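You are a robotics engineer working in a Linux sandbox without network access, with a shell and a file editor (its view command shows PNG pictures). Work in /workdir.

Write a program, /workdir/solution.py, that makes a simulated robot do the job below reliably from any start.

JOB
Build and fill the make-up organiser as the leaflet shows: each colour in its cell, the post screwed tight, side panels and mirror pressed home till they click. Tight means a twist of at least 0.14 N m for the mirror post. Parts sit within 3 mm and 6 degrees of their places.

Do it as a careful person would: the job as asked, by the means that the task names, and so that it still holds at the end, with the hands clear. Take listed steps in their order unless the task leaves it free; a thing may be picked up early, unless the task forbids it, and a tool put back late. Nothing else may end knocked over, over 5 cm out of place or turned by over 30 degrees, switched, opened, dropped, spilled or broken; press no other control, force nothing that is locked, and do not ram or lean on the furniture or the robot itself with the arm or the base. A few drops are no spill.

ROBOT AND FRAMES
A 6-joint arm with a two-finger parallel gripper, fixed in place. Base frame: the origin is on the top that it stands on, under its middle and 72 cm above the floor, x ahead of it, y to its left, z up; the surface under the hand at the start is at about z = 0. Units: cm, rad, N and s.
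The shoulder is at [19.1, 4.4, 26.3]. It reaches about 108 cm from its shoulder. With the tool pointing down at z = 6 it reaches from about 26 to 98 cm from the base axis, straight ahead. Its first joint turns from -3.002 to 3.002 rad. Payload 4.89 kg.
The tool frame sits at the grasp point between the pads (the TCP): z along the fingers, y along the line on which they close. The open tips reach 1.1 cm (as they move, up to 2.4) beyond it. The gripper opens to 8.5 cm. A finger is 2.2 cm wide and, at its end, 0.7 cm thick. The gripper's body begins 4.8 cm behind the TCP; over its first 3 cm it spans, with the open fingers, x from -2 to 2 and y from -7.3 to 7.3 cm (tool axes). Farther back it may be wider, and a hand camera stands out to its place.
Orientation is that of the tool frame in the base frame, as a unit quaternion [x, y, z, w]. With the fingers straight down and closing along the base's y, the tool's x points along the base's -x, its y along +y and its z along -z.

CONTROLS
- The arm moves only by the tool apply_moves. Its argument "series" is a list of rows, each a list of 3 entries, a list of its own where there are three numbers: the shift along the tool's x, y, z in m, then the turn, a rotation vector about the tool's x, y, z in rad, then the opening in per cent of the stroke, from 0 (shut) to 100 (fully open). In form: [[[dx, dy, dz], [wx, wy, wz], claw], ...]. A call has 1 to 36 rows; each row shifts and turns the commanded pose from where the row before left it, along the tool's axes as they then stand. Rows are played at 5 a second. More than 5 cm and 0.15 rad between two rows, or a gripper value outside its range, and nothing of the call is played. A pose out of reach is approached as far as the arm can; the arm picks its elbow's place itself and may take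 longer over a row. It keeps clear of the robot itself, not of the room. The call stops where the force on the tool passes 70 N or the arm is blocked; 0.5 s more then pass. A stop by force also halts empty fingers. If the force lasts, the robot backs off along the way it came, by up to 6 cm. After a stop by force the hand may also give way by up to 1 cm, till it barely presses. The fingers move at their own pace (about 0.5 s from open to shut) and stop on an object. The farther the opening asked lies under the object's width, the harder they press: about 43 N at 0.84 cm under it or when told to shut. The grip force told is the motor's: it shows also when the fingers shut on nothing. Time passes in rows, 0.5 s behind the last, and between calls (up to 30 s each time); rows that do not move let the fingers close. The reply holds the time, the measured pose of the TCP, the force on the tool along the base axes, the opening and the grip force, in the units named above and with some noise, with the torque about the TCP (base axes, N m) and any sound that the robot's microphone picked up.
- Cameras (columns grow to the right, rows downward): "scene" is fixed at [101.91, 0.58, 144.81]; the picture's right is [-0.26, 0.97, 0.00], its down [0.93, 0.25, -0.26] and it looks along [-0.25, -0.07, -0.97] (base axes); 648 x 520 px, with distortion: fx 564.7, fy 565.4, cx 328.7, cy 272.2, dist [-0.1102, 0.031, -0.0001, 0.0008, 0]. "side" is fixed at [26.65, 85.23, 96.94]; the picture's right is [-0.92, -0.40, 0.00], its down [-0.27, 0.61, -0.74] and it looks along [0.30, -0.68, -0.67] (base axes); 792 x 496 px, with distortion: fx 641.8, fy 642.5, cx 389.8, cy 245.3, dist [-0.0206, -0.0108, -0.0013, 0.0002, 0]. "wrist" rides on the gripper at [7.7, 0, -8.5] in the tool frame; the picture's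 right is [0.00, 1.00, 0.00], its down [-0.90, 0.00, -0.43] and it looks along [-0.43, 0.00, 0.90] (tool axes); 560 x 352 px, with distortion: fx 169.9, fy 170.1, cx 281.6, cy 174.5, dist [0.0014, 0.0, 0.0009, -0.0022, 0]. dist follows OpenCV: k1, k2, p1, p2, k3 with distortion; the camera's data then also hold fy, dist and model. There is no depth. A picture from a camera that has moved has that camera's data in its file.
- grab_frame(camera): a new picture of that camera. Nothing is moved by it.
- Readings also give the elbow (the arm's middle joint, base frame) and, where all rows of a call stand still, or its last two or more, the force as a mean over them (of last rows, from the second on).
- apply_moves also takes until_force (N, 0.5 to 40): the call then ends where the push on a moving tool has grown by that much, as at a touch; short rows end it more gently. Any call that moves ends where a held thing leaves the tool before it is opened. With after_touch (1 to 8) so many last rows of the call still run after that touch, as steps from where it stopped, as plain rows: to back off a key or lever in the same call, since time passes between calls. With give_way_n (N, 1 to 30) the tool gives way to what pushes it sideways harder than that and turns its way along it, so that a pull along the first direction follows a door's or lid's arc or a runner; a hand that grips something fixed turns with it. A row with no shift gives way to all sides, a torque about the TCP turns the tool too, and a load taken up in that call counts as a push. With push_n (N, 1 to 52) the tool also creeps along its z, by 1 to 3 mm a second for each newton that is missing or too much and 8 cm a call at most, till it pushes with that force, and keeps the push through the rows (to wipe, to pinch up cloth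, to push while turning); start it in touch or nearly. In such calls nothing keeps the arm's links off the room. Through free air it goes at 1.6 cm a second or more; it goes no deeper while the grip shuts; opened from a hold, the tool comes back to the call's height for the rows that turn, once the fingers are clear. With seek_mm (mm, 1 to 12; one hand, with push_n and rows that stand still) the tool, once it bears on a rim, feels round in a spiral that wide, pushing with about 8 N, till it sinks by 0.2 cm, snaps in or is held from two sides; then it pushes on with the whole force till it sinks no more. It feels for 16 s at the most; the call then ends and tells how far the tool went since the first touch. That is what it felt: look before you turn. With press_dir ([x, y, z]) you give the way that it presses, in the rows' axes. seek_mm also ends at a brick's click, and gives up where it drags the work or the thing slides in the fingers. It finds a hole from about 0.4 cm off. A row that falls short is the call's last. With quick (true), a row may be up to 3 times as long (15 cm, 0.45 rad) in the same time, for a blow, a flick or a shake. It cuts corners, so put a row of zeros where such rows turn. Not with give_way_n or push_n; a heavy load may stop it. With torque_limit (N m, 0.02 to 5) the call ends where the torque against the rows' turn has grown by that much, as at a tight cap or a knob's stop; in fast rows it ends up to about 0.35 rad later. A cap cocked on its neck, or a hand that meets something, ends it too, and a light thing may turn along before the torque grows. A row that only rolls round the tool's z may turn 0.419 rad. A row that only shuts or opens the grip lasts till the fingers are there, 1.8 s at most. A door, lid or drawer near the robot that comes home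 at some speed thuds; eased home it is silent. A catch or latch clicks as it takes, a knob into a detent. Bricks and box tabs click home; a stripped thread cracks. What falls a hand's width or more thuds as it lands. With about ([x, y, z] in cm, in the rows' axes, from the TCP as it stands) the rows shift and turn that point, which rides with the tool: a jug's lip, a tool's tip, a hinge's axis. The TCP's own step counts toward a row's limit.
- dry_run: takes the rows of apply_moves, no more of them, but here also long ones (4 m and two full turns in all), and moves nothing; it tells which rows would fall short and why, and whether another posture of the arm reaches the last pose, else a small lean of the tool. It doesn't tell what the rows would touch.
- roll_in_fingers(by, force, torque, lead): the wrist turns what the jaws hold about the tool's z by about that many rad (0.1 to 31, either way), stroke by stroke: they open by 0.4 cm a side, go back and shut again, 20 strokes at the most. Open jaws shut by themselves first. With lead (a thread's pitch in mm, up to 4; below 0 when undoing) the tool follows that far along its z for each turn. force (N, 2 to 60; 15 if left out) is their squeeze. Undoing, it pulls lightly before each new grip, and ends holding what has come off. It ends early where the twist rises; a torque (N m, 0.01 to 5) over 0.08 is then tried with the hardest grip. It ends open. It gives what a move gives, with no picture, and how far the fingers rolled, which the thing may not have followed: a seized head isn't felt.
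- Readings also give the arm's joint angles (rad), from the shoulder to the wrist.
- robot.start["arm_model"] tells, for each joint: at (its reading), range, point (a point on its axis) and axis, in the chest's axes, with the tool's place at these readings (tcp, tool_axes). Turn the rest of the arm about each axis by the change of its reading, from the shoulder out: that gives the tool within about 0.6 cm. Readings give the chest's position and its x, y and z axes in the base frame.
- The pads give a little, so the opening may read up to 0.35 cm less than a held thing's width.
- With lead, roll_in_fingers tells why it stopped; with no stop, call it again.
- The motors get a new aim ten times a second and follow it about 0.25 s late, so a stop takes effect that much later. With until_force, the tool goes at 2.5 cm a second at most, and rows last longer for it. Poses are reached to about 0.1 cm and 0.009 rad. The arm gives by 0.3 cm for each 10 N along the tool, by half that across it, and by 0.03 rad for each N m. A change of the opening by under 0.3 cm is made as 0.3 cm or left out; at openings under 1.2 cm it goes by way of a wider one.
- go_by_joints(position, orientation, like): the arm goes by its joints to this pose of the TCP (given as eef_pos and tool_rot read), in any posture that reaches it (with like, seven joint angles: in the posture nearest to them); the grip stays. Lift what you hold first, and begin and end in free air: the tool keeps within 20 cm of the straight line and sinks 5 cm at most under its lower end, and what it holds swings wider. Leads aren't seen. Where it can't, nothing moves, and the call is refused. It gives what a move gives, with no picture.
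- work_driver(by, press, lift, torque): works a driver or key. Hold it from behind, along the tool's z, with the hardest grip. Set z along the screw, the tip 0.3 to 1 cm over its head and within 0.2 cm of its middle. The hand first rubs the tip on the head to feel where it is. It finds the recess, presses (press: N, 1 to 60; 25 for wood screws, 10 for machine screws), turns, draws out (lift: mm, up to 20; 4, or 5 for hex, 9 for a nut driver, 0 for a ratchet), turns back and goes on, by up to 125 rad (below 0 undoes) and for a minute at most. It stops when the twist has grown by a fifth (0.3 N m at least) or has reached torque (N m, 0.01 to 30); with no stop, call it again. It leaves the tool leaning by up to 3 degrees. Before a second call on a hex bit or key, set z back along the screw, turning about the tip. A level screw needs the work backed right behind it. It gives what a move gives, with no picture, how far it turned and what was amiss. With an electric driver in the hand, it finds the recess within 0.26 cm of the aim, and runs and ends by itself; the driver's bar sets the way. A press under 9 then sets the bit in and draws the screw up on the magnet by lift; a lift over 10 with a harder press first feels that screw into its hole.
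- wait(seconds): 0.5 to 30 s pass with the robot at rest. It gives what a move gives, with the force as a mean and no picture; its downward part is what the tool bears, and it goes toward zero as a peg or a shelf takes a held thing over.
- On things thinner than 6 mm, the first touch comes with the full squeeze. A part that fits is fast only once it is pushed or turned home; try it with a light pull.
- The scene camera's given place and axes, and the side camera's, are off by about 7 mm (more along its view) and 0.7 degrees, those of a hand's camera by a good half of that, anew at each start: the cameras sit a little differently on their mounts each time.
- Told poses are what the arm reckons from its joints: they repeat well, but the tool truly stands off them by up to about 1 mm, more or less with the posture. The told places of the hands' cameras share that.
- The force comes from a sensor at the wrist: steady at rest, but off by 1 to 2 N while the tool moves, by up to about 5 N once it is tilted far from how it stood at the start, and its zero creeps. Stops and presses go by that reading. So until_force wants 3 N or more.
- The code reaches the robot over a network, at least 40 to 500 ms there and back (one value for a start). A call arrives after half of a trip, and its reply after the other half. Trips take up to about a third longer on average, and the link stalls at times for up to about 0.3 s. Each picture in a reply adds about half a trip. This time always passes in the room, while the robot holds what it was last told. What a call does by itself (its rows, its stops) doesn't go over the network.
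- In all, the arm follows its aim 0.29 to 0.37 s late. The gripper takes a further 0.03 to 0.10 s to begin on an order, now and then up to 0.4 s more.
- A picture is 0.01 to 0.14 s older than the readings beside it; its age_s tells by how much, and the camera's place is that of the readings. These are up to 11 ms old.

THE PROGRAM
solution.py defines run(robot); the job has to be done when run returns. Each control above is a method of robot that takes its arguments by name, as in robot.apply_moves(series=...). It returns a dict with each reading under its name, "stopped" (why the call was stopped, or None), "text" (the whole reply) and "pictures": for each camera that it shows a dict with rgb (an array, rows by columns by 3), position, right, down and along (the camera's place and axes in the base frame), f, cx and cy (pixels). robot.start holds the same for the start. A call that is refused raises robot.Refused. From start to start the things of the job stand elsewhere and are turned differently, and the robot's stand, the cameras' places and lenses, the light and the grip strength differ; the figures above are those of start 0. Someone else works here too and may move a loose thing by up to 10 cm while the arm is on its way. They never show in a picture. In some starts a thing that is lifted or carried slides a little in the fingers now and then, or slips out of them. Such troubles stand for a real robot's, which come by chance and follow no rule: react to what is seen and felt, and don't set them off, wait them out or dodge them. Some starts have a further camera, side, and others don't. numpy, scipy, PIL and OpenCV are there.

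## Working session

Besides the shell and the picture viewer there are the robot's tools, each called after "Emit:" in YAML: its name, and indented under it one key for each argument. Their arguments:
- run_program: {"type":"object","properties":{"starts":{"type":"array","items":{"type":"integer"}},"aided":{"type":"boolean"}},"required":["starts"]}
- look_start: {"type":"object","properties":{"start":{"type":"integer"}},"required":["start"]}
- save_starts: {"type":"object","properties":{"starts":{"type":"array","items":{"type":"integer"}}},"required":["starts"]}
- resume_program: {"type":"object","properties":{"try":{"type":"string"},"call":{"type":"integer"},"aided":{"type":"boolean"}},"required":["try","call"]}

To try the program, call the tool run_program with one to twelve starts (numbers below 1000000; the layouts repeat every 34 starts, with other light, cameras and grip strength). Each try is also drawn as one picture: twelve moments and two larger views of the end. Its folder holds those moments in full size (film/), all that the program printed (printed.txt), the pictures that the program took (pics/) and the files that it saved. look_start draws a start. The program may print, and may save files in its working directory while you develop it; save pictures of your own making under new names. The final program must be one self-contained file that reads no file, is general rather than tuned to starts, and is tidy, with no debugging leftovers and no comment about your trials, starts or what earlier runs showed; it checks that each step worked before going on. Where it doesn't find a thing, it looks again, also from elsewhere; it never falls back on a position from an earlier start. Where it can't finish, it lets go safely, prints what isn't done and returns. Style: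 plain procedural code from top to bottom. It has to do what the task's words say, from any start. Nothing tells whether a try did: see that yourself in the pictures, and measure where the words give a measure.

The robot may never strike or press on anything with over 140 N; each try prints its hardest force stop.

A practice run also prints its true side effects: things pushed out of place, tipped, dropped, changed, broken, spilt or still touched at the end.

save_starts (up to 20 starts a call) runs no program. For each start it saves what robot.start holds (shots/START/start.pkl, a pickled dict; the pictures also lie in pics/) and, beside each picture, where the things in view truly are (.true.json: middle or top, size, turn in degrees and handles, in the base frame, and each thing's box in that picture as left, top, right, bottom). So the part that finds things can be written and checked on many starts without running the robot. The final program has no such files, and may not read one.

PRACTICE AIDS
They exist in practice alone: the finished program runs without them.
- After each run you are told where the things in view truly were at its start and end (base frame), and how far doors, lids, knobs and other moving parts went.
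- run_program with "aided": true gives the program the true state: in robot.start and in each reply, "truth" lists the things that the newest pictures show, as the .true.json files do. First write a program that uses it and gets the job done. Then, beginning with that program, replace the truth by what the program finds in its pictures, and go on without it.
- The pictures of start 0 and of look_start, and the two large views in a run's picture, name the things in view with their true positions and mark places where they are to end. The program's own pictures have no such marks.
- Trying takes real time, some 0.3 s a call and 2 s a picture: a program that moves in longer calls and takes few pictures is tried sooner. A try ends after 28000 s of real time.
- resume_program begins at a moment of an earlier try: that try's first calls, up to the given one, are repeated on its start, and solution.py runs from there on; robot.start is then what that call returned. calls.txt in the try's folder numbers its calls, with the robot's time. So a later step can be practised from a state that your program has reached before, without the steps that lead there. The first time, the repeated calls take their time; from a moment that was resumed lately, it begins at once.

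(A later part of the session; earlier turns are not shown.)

View /tmp/a.png

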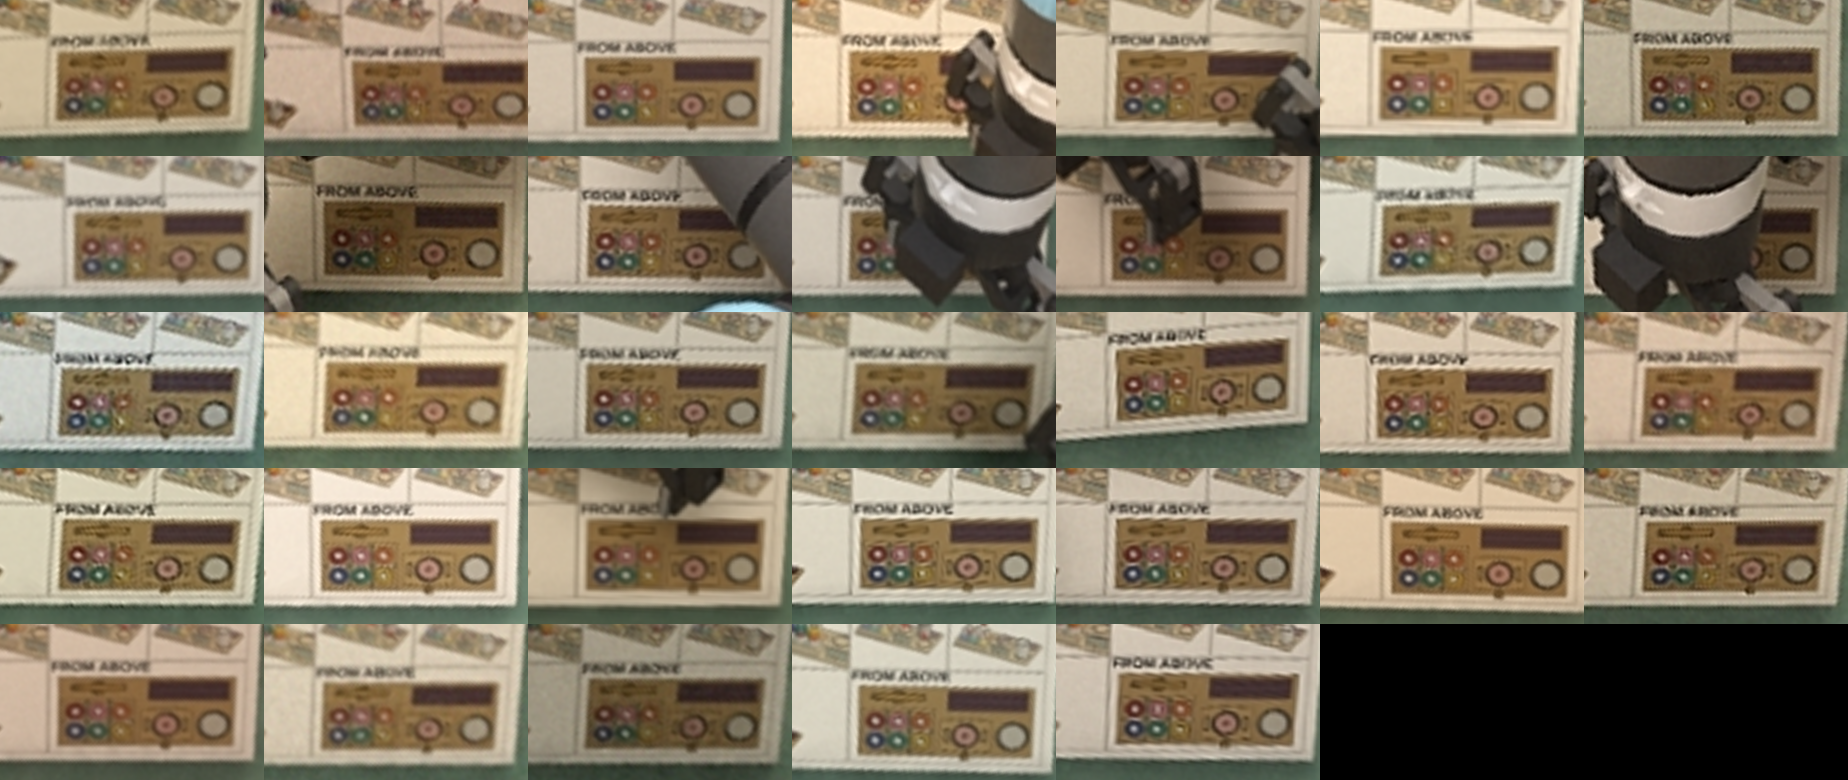

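```bash
cd /workdir && ls -la . dev runs && cat dev/vis.py
```

```text
.:
total 44
drwxr-xr-x  7 agent agent 4096 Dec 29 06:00 .
drwxr-xr-x 22 root  root  4096 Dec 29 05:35 ..
-rw-r--r--  1 agent agent 2487 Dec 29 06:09 camlib.py
drwxr-xr-x  2 agent agent 4096 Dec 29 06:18 dev
-rw-r--r--  1 agent agent  658 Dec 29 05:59 dump.py
-rw-r--r--  1 agent agent  885 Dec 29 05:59 dump2.py
drwxr-xr-x  2 agent agent 4096 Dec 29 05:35 pics
drwxr-xr-x  7 agent agent 4096 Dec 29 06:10 runs
drwxr-xr-x 35 agent agent 4096 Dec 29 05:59 shots
-rw-r--r--  1 agent agent 3011 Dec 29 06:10 solution.py
drwxr-xr-x  3 agent agent 4096 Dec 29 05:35 start0

dev:
total 64
drwxr-xr-x 2 agent agent 4096 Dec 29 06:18 .
drwxr-xr-x 7 agent agent 4096 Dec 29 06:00 ..
-rw-r--r-- 1 agent agent 1130 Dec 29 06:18 col1.py
-rw-r--r-- 1 agent agent 2150 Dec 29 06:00 explore1.py
-rw-r--r-- 1 agent agent 3408 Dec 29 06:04 explore2.py
-rw-r--r-- 1 agent agent 3011 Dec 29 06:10 explore3.py
-rw-r--r-- 1 agent agent 1521 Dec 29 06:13 geo1.py
-rw-r--r-- 1 agent agent 2639 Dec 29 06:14 geo2.py
-rw-r--r-- 1 agent agent 3366 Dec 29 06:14 geo3.py
-rw-r--r-- 1 agent agent 2766 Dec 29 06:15 geo4.py
-rw-r--r-- 1 agent agent 1804 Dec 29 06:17 geo5.py
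-rw-r--r-- 1 agent agent  818 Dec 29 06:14 geohead.py
-rw-r--r-- 1 agent agent 2948 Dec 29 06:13 shapefit.py
-rw-r--r-- 1 agent agent 8958 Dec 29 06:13 vis.py

runs:
total 28
drwxr-xr-x 7 agent agent 4096 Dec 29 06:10 .
drwxr-xr-x 7 agent agent 4096 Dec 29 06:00 ..
drwxr-xr-x 3 agent agent 4096 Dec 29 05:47 002_start1
drwxr-xr-x 4 agent agent 4096 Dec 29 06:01 004_start9
drwxr-xr-x 4 agent agent 4096 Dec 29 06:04 005_start9
drwxr-xr-x 4 agent agent 4096 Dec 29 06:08 006_start9
drwxr-xr-x 4 agent agent 4096 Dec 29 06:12 007_start9
import numpy as np, cv2
from scipy.spatial.transform import Rotation
from scipy.ndimage import map_coordinates
X,Y,Z=np.eye(3)
def frame(place=(0,0,0), turn=(0,0,0)):
    pose=np.eye(4); pose[:3,:3]=Rotation.from_rotvec(np.array(turn,float)).as_matrix(); pose[:3,3]=place; return pose
inv=np.linalg.inv
def apply(pose,pts): return np.asarray(pts,float)@pose[:3,:3].T+pose[:3,3]
def unit(v): return v/(np.linalg.norm(v,axis=-1,keepdims=True)+1e-12)
def box(middle,size,hole=False):
    return dict(pose=frame(middle),half=np.array(size,float)/2,round=False,hole=hole)
def rod(middle,width,length,hole=False,turn=(0,0,0)):
    return dict(pose=frame(middle,turn),half=np.array([width,width,length],float)/2,round=True,hole=hole)
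def depth_in(s,pts):
    q=np.abs((pts-s['pose'][:3,3])@s['pose'][:3,:3])
    if s['round']: return np.minimum(s['half'][0]-np.hypot(q[...,0],q[...,1]),s['half'][2]-q[...,2])
    return (s['half']-q).min(-1)
def solid(shapes,pts):
    full=np.zeros(pts.shape[:-1],bool)
    for s in shapes: full[depth_in(s,pts)>0]=not s['hole']
    return full
def first_hit(shapes,origin,dirs):
    near,far=[],[]
    for s in shapes:
        o=(origin-s['pose'][:3,3])@s['pose'][:3,:3]; d=dirs@s['pose'][:3,:3]+1e-12
        a,b=(-s['half']-o)/d,(s['half']-o)/d
        lo,hi=np.minimum(a,b),np.maximum(a,b)
        if s['round']:
            dd=d[:,0]**2+d[:,1]**2; mid=-(d[:,:2]@o[:2])/dd
            gap=mid**2-(o[:2]@o[:2]-s['half'][0]**2)/dd
            root=np.sign(gap)*np.sqrt(np.abs(gap))
            lo[:,:2]=(mid-root)[:,None]; hi[:,:2]=(mid+root)[:,None]
        near.append(lo.max(1)); far.append(hi.min(1))
    near,far=np.array(near),np.array(far)
    t=np.where(np.array([s['hole'] for s in shapes])[:,None],far,near)+1e-3
    full=np.zeros(t.shape,bool)
    for s,a,b in zip(shapes,near,far): full[(t>a)&(t<b)]=not s['hole']
    return np.where(full&(t>0),t,np.inf).min(0)
def creases(shapes,step=.25):
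    out=[]
    for k,s in enumerate(shapes):
        h=s['half']; parts=[]
        if s['round']:
            a=np.linspace(0,2*np.pi,max(16,int(2*np.pi*h[0]/step)),endpoint=False)
            r=np.stack([np.cos(a),np.sin(a),0*a],1)
            for e in(-1,1): parts.append((r*h[0]+e*h[2]*Z,r,0*r+e*Z,f'{k}z{e:+d}'))
        else:
            for i in range(3):
                j,l=(i+1)%3,(i+2)%3; n=max(2,int(2*h[i]/step)); t=((np.arange(n)+.5)/n*2-1)*h[i]*min(1,1-.05/h[i]) ; E=np.eye(3)
                for a in(-1,1):
                    for b in(-1,1):
                        p=t[:,None]*E[i]+a*h[j]*E[j]+b*h[l]*E[l]
                        parts.append((p,0*p+a*E[j],0*p+b*E[l],f'{k}{"xyz"[j]}{a:+d}{"xyz"[l]}{b:+d}'))
        R=s['pose'][:3,:3]
        for p,n1,n2,tag in parts:
            p,n1,n2=apply(s['pose'],p),n1@R.T,n2@R.T
            cnt=sum(solid(shapes,p+.02*(a*n1+b*n2)).astype(int) for a in(-1,1) for b in(-1,1))
            ok=cnt==1
            out.append((p[ok],n1[ok],n2[ok],np.array([tag]*ok.sum())))
    return [np.concatenate([o[i] for o in out]) for i in range(4)]
def contours(shapes,eye,step=.25):
    out=[]
    for k,s in enumerate(shapes):
        if s['round'] and not s['hole']:
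            h=s['half']; o=apply(inv(s['pose']),eye); d=np.hypot(o[0],o[1])
            if d<1.2*h[0]: continue
            n=max(2,int(2*h[2]/step)); t=((np.arange(n)+.5)/n*2-1)*h[2]
            for e in(-1,1):
                a=np.arctan2(o[1],o[0])+e*np.arccos(h[0]/d); r=np.array([np.cos(a),np.sin(a),0])
                p=apply(s['pose'],r*h[0]+t[:,None]*Z); R=s['pose'][:3,:3]
                n1=0*p+R@r; n2=0*p+R@np.cross(Z,r)
                ok=solid(shapes,p-.02*n1)&~solid(shapes,p+.02*n1)
                out.append((p[ok],n1[ok],n2[ok],np.array([f'{k}side']*ok.sum())))
    return out
def model(shapes): return dict(shapes=shapes,edges=creases(shapes))
def make_view(pic):
    pose=np.eye(4); pose[:3]=np.stack([pic['right'],pic['down'],pic['along'],pic['position']],1)
    pose[:3,:3]=Rotation.from_matrix(pose[:3,:3]).as_matrix()
    v=dict(pic); v['told']=pose; v['pose']=pose
    v['soft']=cv2.GaussianBlur(pic['rgb'].astype(np.float32),(0,0),.6)
    v['dark']=cv2.dilate((cv2.GaussianBlur(pic['rgb'],(0,0),1).max(2)<38).astype(np.uint8),np.ones((9,9),np.uint8))>0
    return v
def project(v,pts,pose=None):
    pose=v['pose'] if pose is None else pose
    q=(pts-pose[:3,3])@pose[:3,:3]; z=np.maximum(q[...,2],.1); x,y=q[...,0]/z,q[...,1]/z
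    k1,k2,p1,p2,k3=v['dist']; r=np.minimum(x*x+y*y,6); g=1+r*(k1+r*(k2+r*k3))
    return np.stack([v['f']*(x*g+2*p1*x*y+p2*(r+2*x*x))+v['cx'],v['fy']*(y*g+p1*(r+2*y*y)+2*p2*x*y)+v['cy']],-1)
def seen_edges(v,m,pose):
    eye=apply(inv(pose),v['pose'][:3,3])
    parts=[m['edges']]+contours(m['shapes'],eye)
    p,n1,n2,tag=[np.concatenate([o[i] for o in parts]) for i in range(4)]
    d=np.linalg.norm(p-eye,axis=1)
    ok=first_hit(m['shapes'],eye,(p-eye)/d[:,None])>d-.15-.6*np.char.endswith(tag,'side')
    uv=project(v,apply(pose,p)); H,W=v['rgb'].shape[:2]
    ok&=(uv[:,0]>6)&(uv[:,0]<W-7)&(uv[:,1]>6)&(uv[:,1]<H-7)
    p,n1,n2,tag,uv=p[ok],n1[ok],n2[ok],tag[ok],uv[ok]
    t=project(v,apply(pose,p+.05*np.cross(n1,n2)))-uv
    ok=~(v['dark'][uv[:,1].astype(int),uv[:,0].astype(int)]&(uv[:,1]>195))&(np.linalg.norm(t,axis=1)>.1)
    t=unit(t); n=np.stack([-t[:,1],t[:,0]],1)
    return p[ok],n1[ok],n2[ok],tag[ok],uv[ok],n[ok]
def find_steps(v,uv,n,reach):
    s=np.arange(-reach-1,reach+1.01,.5)
    q=(uv[:,None]+s[:,None]*n[:,None]).astype(np.float32); t=np.stack([n[:,1],-n[:,0]],1)[:,None].astype(np.float32)
    c=sum(cv2.remap(v['soft'],*(q+k*t).transpose(2,0,1),cv2.INTER_CUBIC) for k in(-1,0,1))/3
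    g=np.linalg.norm(c[:,2:]-c[:,:-2],axis=2); lvl=c[:,1:-1].mean(2); s=s[1:-1]
    peak=(g[:,1:-1]>=g[:,:-2])&(g[:,1:-1]>g[:,2:])
    i=(peak*g[:,1:-1]*np.exp(-.5*(s[1:-1]/reach*1.3)**2)).argmax(1)+1; r=np.arange(len(uv))
    a,b,d=g[r,i-1],g[r,i],g[r,i+1]
    off=s[i]+.25*np.clip((a-d)/np.minimum(a-2*b+d,-1e-6),-2,2)
    w=np.clip((b/(lvl[r,i]+30)-.04)/.12,0,1)*peak[r,i-1]
    return off,w
def fit(views,objs,reaches,cal=None,free=None):
    """objs: list of [model,pose,sigma6]; cal: 6-vector camera correction to be fitted too"""
    for reach in reaches:
        obs=[]
        for v in views:
            for k,o in enumerate(objs):
                p,n1,n2,tag,uv,n=seen_edges(v,o[0],o[1])
                if len(p)<5: continue
                off,w=find_steps(v,uv,n,reach); obs.append((v,k,p,n,uv+off[:,None]*n,w,n1,n2,tag))
        for it in range(4):
            N=6*len(objs)+6; A=np.zeros((N,N)); b=np.zeros(N); allr=[]
            for v,k,p,n,goal,w,*_ in obs:
                P=objs[k][1]; r=((goal-project(v,apply(P,p)))*n).sum(1); J=np.zeros((len(p),N))
                for i in range(6):
                    e=np.zeros(6); e[i]=1e-4; D=frame(e[:3],e[3:])
                    J[:,6*k+i]=(r-((goal-project(v,apply(P@D,p)))*n).sum(1))/1e-4
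                    if cal is not None: J[:,N-6+i]=(r-((goal-project(v,apply(P,p),v['pose']@D))*n).sum(1))/1e-4
                ww=w/(1+(r/max(.35,reach/4))**2)**2; A+=J.T@(J*ww[:,None]); b+=J.T@(r*ww); allr.append(r[w>.5])
            sig=np.concatenate([o[2] for o in objs]+[[1,1,1,.1,.1,.1]]); x=np.linalg.solve(A+np.diag(1/sig**2),b)
            for k,o in enumerate(objs): o[1]=o[1]@frame(x[6*k:6*k+3],x[6*k+3:6*k+6])
            if cal is not None:
                cal[:]=cal@frame(x[-6:-3],x[-3:])
                for v in views: v['pose']=v['told']@cal
    return obs,np.median(np.abs(np.concatenate(allr)))
def edge_report(obs,objs,k,minw=8):
    acc={}
    for v,kk,p,n,goal,w,n1,n2,tag in obs:
        if kk!=k: continue
        P=objs[k][1]; uv=project(v,apply(P,p)); r=((goal-uv)*n).sum(1)
        J=np.stack([((project(v,apply(P,p+1e-3*a))-uv)*n).sum(1)/1e-3 for a in(n1,n2)],1)
        for t in set(tag): m=tag==t; acc.setdefault(t,[]).append((J[m],r[m],w[m]))
    for t in sorted(acc,key=lambda t:(int(''.join(c for c in t[:2] if c.isdigit())),t)):
        J,r,w=[np.concatenate([a[i] for a in acc[t]]) for i in range(3)]; x=np.zeros(2)
        for s in(2,1,.5,.5,.5):
            ww=w/(1+((r-J@x)/s)**2)**2; A=J.T@(J*ww[:,None])+np.eye(2)*3; x=np.linalg.solve(A,J.T@(r*ww))
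        if ww.sum()>minw: print(f'{t:12s} d1 {x[0]:+.3f} d2 {x[1]:+.3f}  w {ww.sum():.0f}/{len(r)} sd',np.round(.5*np.sqrt(np.diag(inv(A))),3))
def draw(v,objs,s=3,crop=None,gain=1.25):
    im=cv2.resize(np.clip(v['rgb']*float(gain),0,255).astype(np.uint8),None,fx=s,fy=s,interpolation=cv2.INTER_CUBIC); allp=[]
    for o in objs:
        uv=seen_edges(v,o[0],o[1])[4]; allp.append(uv)
        for q in (uv+.5)*s-.5: cv2.circle(im,(int(round(q[0])),int(round(q[1]))),1,(0,255,255),-1)
    if crop:
        c=(project(v,objs[0][1][:3,3]+objs[0][1][:3,2]*objs[0][0].get('mid',0))*s).astype(int)
        im=cv2.copyMakeBorder(im,crop,crop,crop,crop,0); c=np.clip(c,0,[im.shape[1]-2*crop,im.shape[0]-2*crop]); im=im[c[1]+crop//2:c[1]+crop//2+crop,c[0]+crop//2:c[0]+crop//2+crop]
    return im
```

```bash
cd /workdir && cat camlib.py && cat dev/explore3.py && cat dev/geohead.py && cat dump.py dump2.py
```

```text
import numpy as np, cv2, pickle, json, glob
def proj(c,P):
    P=np.asarray(P,float); d=P-np.asarray(c['position'])
    x=d@np.asarray(c['right']); y=d@np.asarray(c['down']); z=d@np.asarray(c['along'])
    x=x/z;y=y/z; k1,k2,p1,p2,k3=c['dist']; r=x*x+y*y
    f=1+r*(k1+r*(k2+r*k3))
    return np.stack([c['f']*(x*f+2*p1*x*y+p2*(r+2*x*x))+c['cx'], c['fy']*(y*f+p1*(r+2*y*y)+2*p2*x*y)+c['cy']],-1)
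def ortho(c,o,ex,ey,w,h,s):
    u,v=np.meshgrid((np.arange(int(w*s))+.5)/s,(np.arange(int(h*s))+.5)/s)
    P=np.asarray(o)+u[...,None]*np.asarray(ex)+v[...,None]*np.asarray(ey)
    m=proj(c,P).astype(np.float32)
    return cv2.remap(c['rgb'],m[...,0],m[...,1],cv2.INTER_CUBIC)
def start(s): return pickle.load(open(f'/workdir/shots/{s}/start.pkl','rb'))
def truth(s):
    th={}
    for f in glob.glob(f'/workdir/shots/{s}/pics/*.true.json'):
        for t in json.load(open(f))['things']: th[(t['name'],tuple(t['centre']))]=t
    return list(th.values())
def save(p,rgb): cv2.imwrite(p,rgb[...,::-1])
def grid(ims,n):
    ims=list(ims)
    while len(ims)%n: ims.append(np.zeros_like(ims[0]))
    return np.vstack([np.hstack(ims[i:i+n]) for i in range(0,len(ims),n)])
O9=np.array([60.1,-13.4,0]);EX=np.array([-1,1,0])/2**.5;EY=np.array([-1,-1,0])/2**.5;EZ=np.array([0,0,1.])
def orth9(p,u0,u1,v0,v1,z,s,ticks=True):
    im=ortho(p,O9+u0*EX+v1*EY+z*EZ,EX,-EY,u1-u0,v1-v0,s).copy()
    if ticks:
        for u in range(int(np.ceil(u0)),int(u1)+1):
            x=int((u-u0)*s); cv2.line(im,(x,0),(x,8),(255,255,255)); cv2.putText(im,str(u),(x-8,22),0,.45,(255,255,255))
        for v in range(int(np.ceil(v0)),int(v1)+1):
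            y=int((v1-v)*s); cv2.line(im,(0,y),(8,y),(255,255,255)); cv2.putText(im,str(v),(10,y+4),0,.45,(255,255,255))
    return im
def plane9(p,o,ea,eb,a0,a1,b0,b1,s,gain=1.3):
    W=lambda q:q[0]*EX+q[1]*EY+q[2]*EZ
    ea=W(ea);eb=W(eb);o=O9+W(o)
    im=ortho(p,o+a0*ea+b1*eb,ea,-eb,a1-a0,b1-b0,s)
    im=np.clip(im*float(gain),0,255).astype(np.uint8)
    for u in range(int(np.ceil(a0)),int(a1)+1):
        x=int((u-a0)*s); cv2.line(im,(x,0),(x,8),(255,255,255)); cv2.putText(im,str(u),(x-8,22),0,.45,(255,255,255))
    for v in range(int(np.ceil(b0)),int(b1)+1):
        y=int((b1-v)*s); cv2.line(im,(0,y),(8,y),(255,255,255)); cv2.putText(im,str(v),(10,y+4),0,.45,(255,255,255))
    return im
def zoom(p,x0,y0,w,h,s,gain=1.3):
    return cv2.resize(np.clip(p['rgb'][y0:y0+h,x0:x0+w]*float(gain),0,255).astype(np.uint8),None,fx=s,fy=s,interpolation=cv2.INTER_CUBIC)
import numpy as np, pickle
from scipy.spatial.transform import Rotation as Rot
S={}
def upd(r):
    S['r']=r; S['p']=np.array(r['eef_pos'],float); S['R']=Rot.from_quat(r['tool_rot']).as_matrix(); return r
def rows_to(p0,R0,p1,R1,claw,step=4.5,astep=.14):
    rv=Rot.from_matrix(R0.T@R1).as_rotvec()
    n=max(1,int(np.ceil(max(np.linalg.norm(p1-p0)/step,np.linalg.norm(rv)/astep))))
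    out=[];R=R0
    for i in range(n):
        out.append([list(map(float,R.T@(p1-p0)/n/100)),list(map(float,rv/n)),claw]); R=R@Rot.from_rotvec(rv/n).as_matrix()
    return out
def go(robot,p,R,claw=100):
    rows=rows_to(S['p'],S['R'],np.array(p,float),R,claw)
    for i in range(0,len(rows),36):
        r=upd(robot.apply_moves(series=rows[i:i+36]))
    print('go',np.round(p,2),'err',np.round(S['p']-p,2),np.round(Rot.from_matrix(R.T@S['R']).as_rotvec(),3),r['stopped'],list(r['pictures']),r['joint angles'],r['time'])
def down(xdir,tilt=0):
    x=np.array([xdir[0],xdir[1],0.]);x/=np.linalg.norm(x);z=np.array([0,0,-1.])
    return np.stack([x,np.cross(z,x),z],1)@Rot.from_rotvec([0,tilt,0]).as_matrix()

def run(robot):
    np.set_printoptions(suppress=True,linewidth=200)
    upd(robot.start)
    o=np.array([60.1,-13.4,0]);ex=np.array([-1,1,0])/2**.5;ey=np.array([-1,-1,0])/2**.5;ez=np.array([0,0,1.])
    W=lambda u,v,z:o+u*ex+v*ey+z*ez
    p=W(-8,-2,12);R=down(ex)
    def show(tag):
        r=S['r'];print(tag,np.round(R.T@(S['p']-p),2),np.round(Rot.from_matrix(R.T@S['R']).as_rotvec(),3),r['contact_force'],r['grip_width'],r['time'])
    go(robot,W(-8,-2,25),R);go(robot,p,R);show('arrive')
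    Z=[[0,0,0],[0,0,0],100]
    for i in range(4): upd(robot.apply_moves(series=[Z])); show('zero')
    for i in range(2): upd(robot.wait(seconds=1)); show('wait')
    for i in range(6): upd(robot.apply_moves(series=[[[0,.0003,0],[0,0,0],100]])); show('+y.03')
    for i in range(6): upd(robot.apply_moves(series=[[[0,-.0003,0],[0,0,0],100]])); show('-y.03')
    for i in range(4): upd(robot.apply_moves(series=[[[.0005,0,0],[0,0,0],100]])); show('+x.05')
    for i in range(4): upd(robot.apply_moves(series=[[[-.0005,0,0],[0,0,0],100]])); show('-x.05')
    for i in range(6): upd(robot.apply_moves(series=[[[0,0,.003],[0,0,0],100]])); show('+z.3')
    for i in range(3): upd(robot.apply_moves(series=[[[0,0,-.006],[0,0,0],100]])); show('-z.6')
    for i in range(5):
        rows=rows_to(S['p'],S['R'],p,R,100); upd(robot.apply_moves(series=rows+[Z]*2)); show('fix full')
    for i in range(5):
        rows=rows_to(S['p'],S['R'],p,R,100); rows=[[list(np.array(a)*.5),list(np.array(b)*.5),c] for a,b,c in rows]; upd(robot.apply_moves(series=rows)); show('fix half')
    for c in (50,20,10,5,0,5,10,14,18,25,100): upd(robot.apply_moves(series=[[[0,0,0],[0,0,0],c]])); show('claw%d'%c)
    print(S['r']['text'])
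    r=robot.dry_run(series=[[[-.5,0,0],[0,0,0],100]]); print(r)
    r=robot.dry_run(series=[[[0.05,0,0],[0,0,0],100]]); print(r)
    r=robot.go_by_joints(position=[50,10,30],orientation=[0,1,0,0]); print(r['text'])
from shapefit import *
P=pickle.load(open('/workdir/runs/006_start9/pics.pkl','rb'))+pickle.load(open('/workdir/runs/004_start9/pics.pkl','rb'))
V=[make_view(p) for p in P]
cal,B=pickle.load(open('/tmp/cal9.pkl','rb'))
for v in V: v['pose']=v['told']@cal
FL=[1,1,1e-4,1e-5,1e-5,.1]; FR=[1,1,1e-4,1e-5,1e-5,1e-5]; NO=[1e-5]*6
def near(pose,d=24):
    out=[]
    for v in V:
        uv=project(v,pose[:3,3]+[0,0,2])
        if np.linalg.norm(v['pose'][:3,3]-pose[:3,3])<d and 20<uv[0]<540 and 10<uv[1]<290 and (uv[1]<200 or 220<uv[0]<345): out.append(v)
    return out
ims=[]
def show(vs,m,pose,mid=1.5,n=3):
    m['mid']=mid
    vs=sorted(vs,key=lambda v:np.linalg.norm(v['pose'][:3,3]-pose[:3,3]))
    for v in (vs*3)[:2*n:2]: ims.append(draw(v,[[m,pose]],3,400))
yaw=lambda x,y,z,a:frame((x,y,z),(0,0,np.radians(a)))
import json,glob,pickle,sys,os
for s in map(int,sys.argv[1:]):
    d=pickle.load(open(f'shots/{s}/start.pkl','rb'))
    th={}
    for f in glob.glob(f'shots/{s}/pics/*.true.json'):
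        for t in json.load(open(f))['things']:
            th[(t['name'],tuple(t['centre']))]=t
    print('== start',s,d['eef_pos'],list(d['pictures']),d['pictures']['scene']['position'], d['pictures']['scene']['rgb'].shape, d['pictures']['wrist']['rgb'].shape,d['pictures']['wrist']['f'])
    for k in sorted(th):
        t=th[k]; print('  ',t['name'],t['centre'],t['size'],t['yaw'],t['tilt'],{a:b for a,b in t.items() if a not in('name','centre','size','yaw','tilt','box')})
import json,glob,pickle,sys,os,numpy as np
for s in range(34):
    if not os.path.exists(f'shots/{s}/start.pkl'): continue
    d=pickle.load(open(f'shots/{s}/start.pkl','rb'))
    th={}
    for f in glob.glob(f'shots/{s}/pics/*.true.json'):
        for t in json.load(open(f))['things']:
            th[(t['name'],tuple(t['centre']))]=t
    out=f'{s:2d} eef{np.round(d["eef_pos"]).astype(int)} cam{np.round(d["pictures"]["scene"]["position"]).astype(int)} n={len(th)}'
    for k in sorted(th):
        t=th[k]
        if t['name']=='organiser base': out+=f" base{t['centre'][:2]}{t['yaw']:.0f}"
        elif t['tilt']>0 : out+=f" | {t['name'].split()[-1]}{t['centre']} y{t['yaw']:.0f} t{t['tilt']}"
        elif t['name'] not in ('brush cup','little drawer','long divider','nail varnish bottle','ring dish','short divider','side panel','top panel'): out+=' NEW '+str(t)
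    print(out)
```

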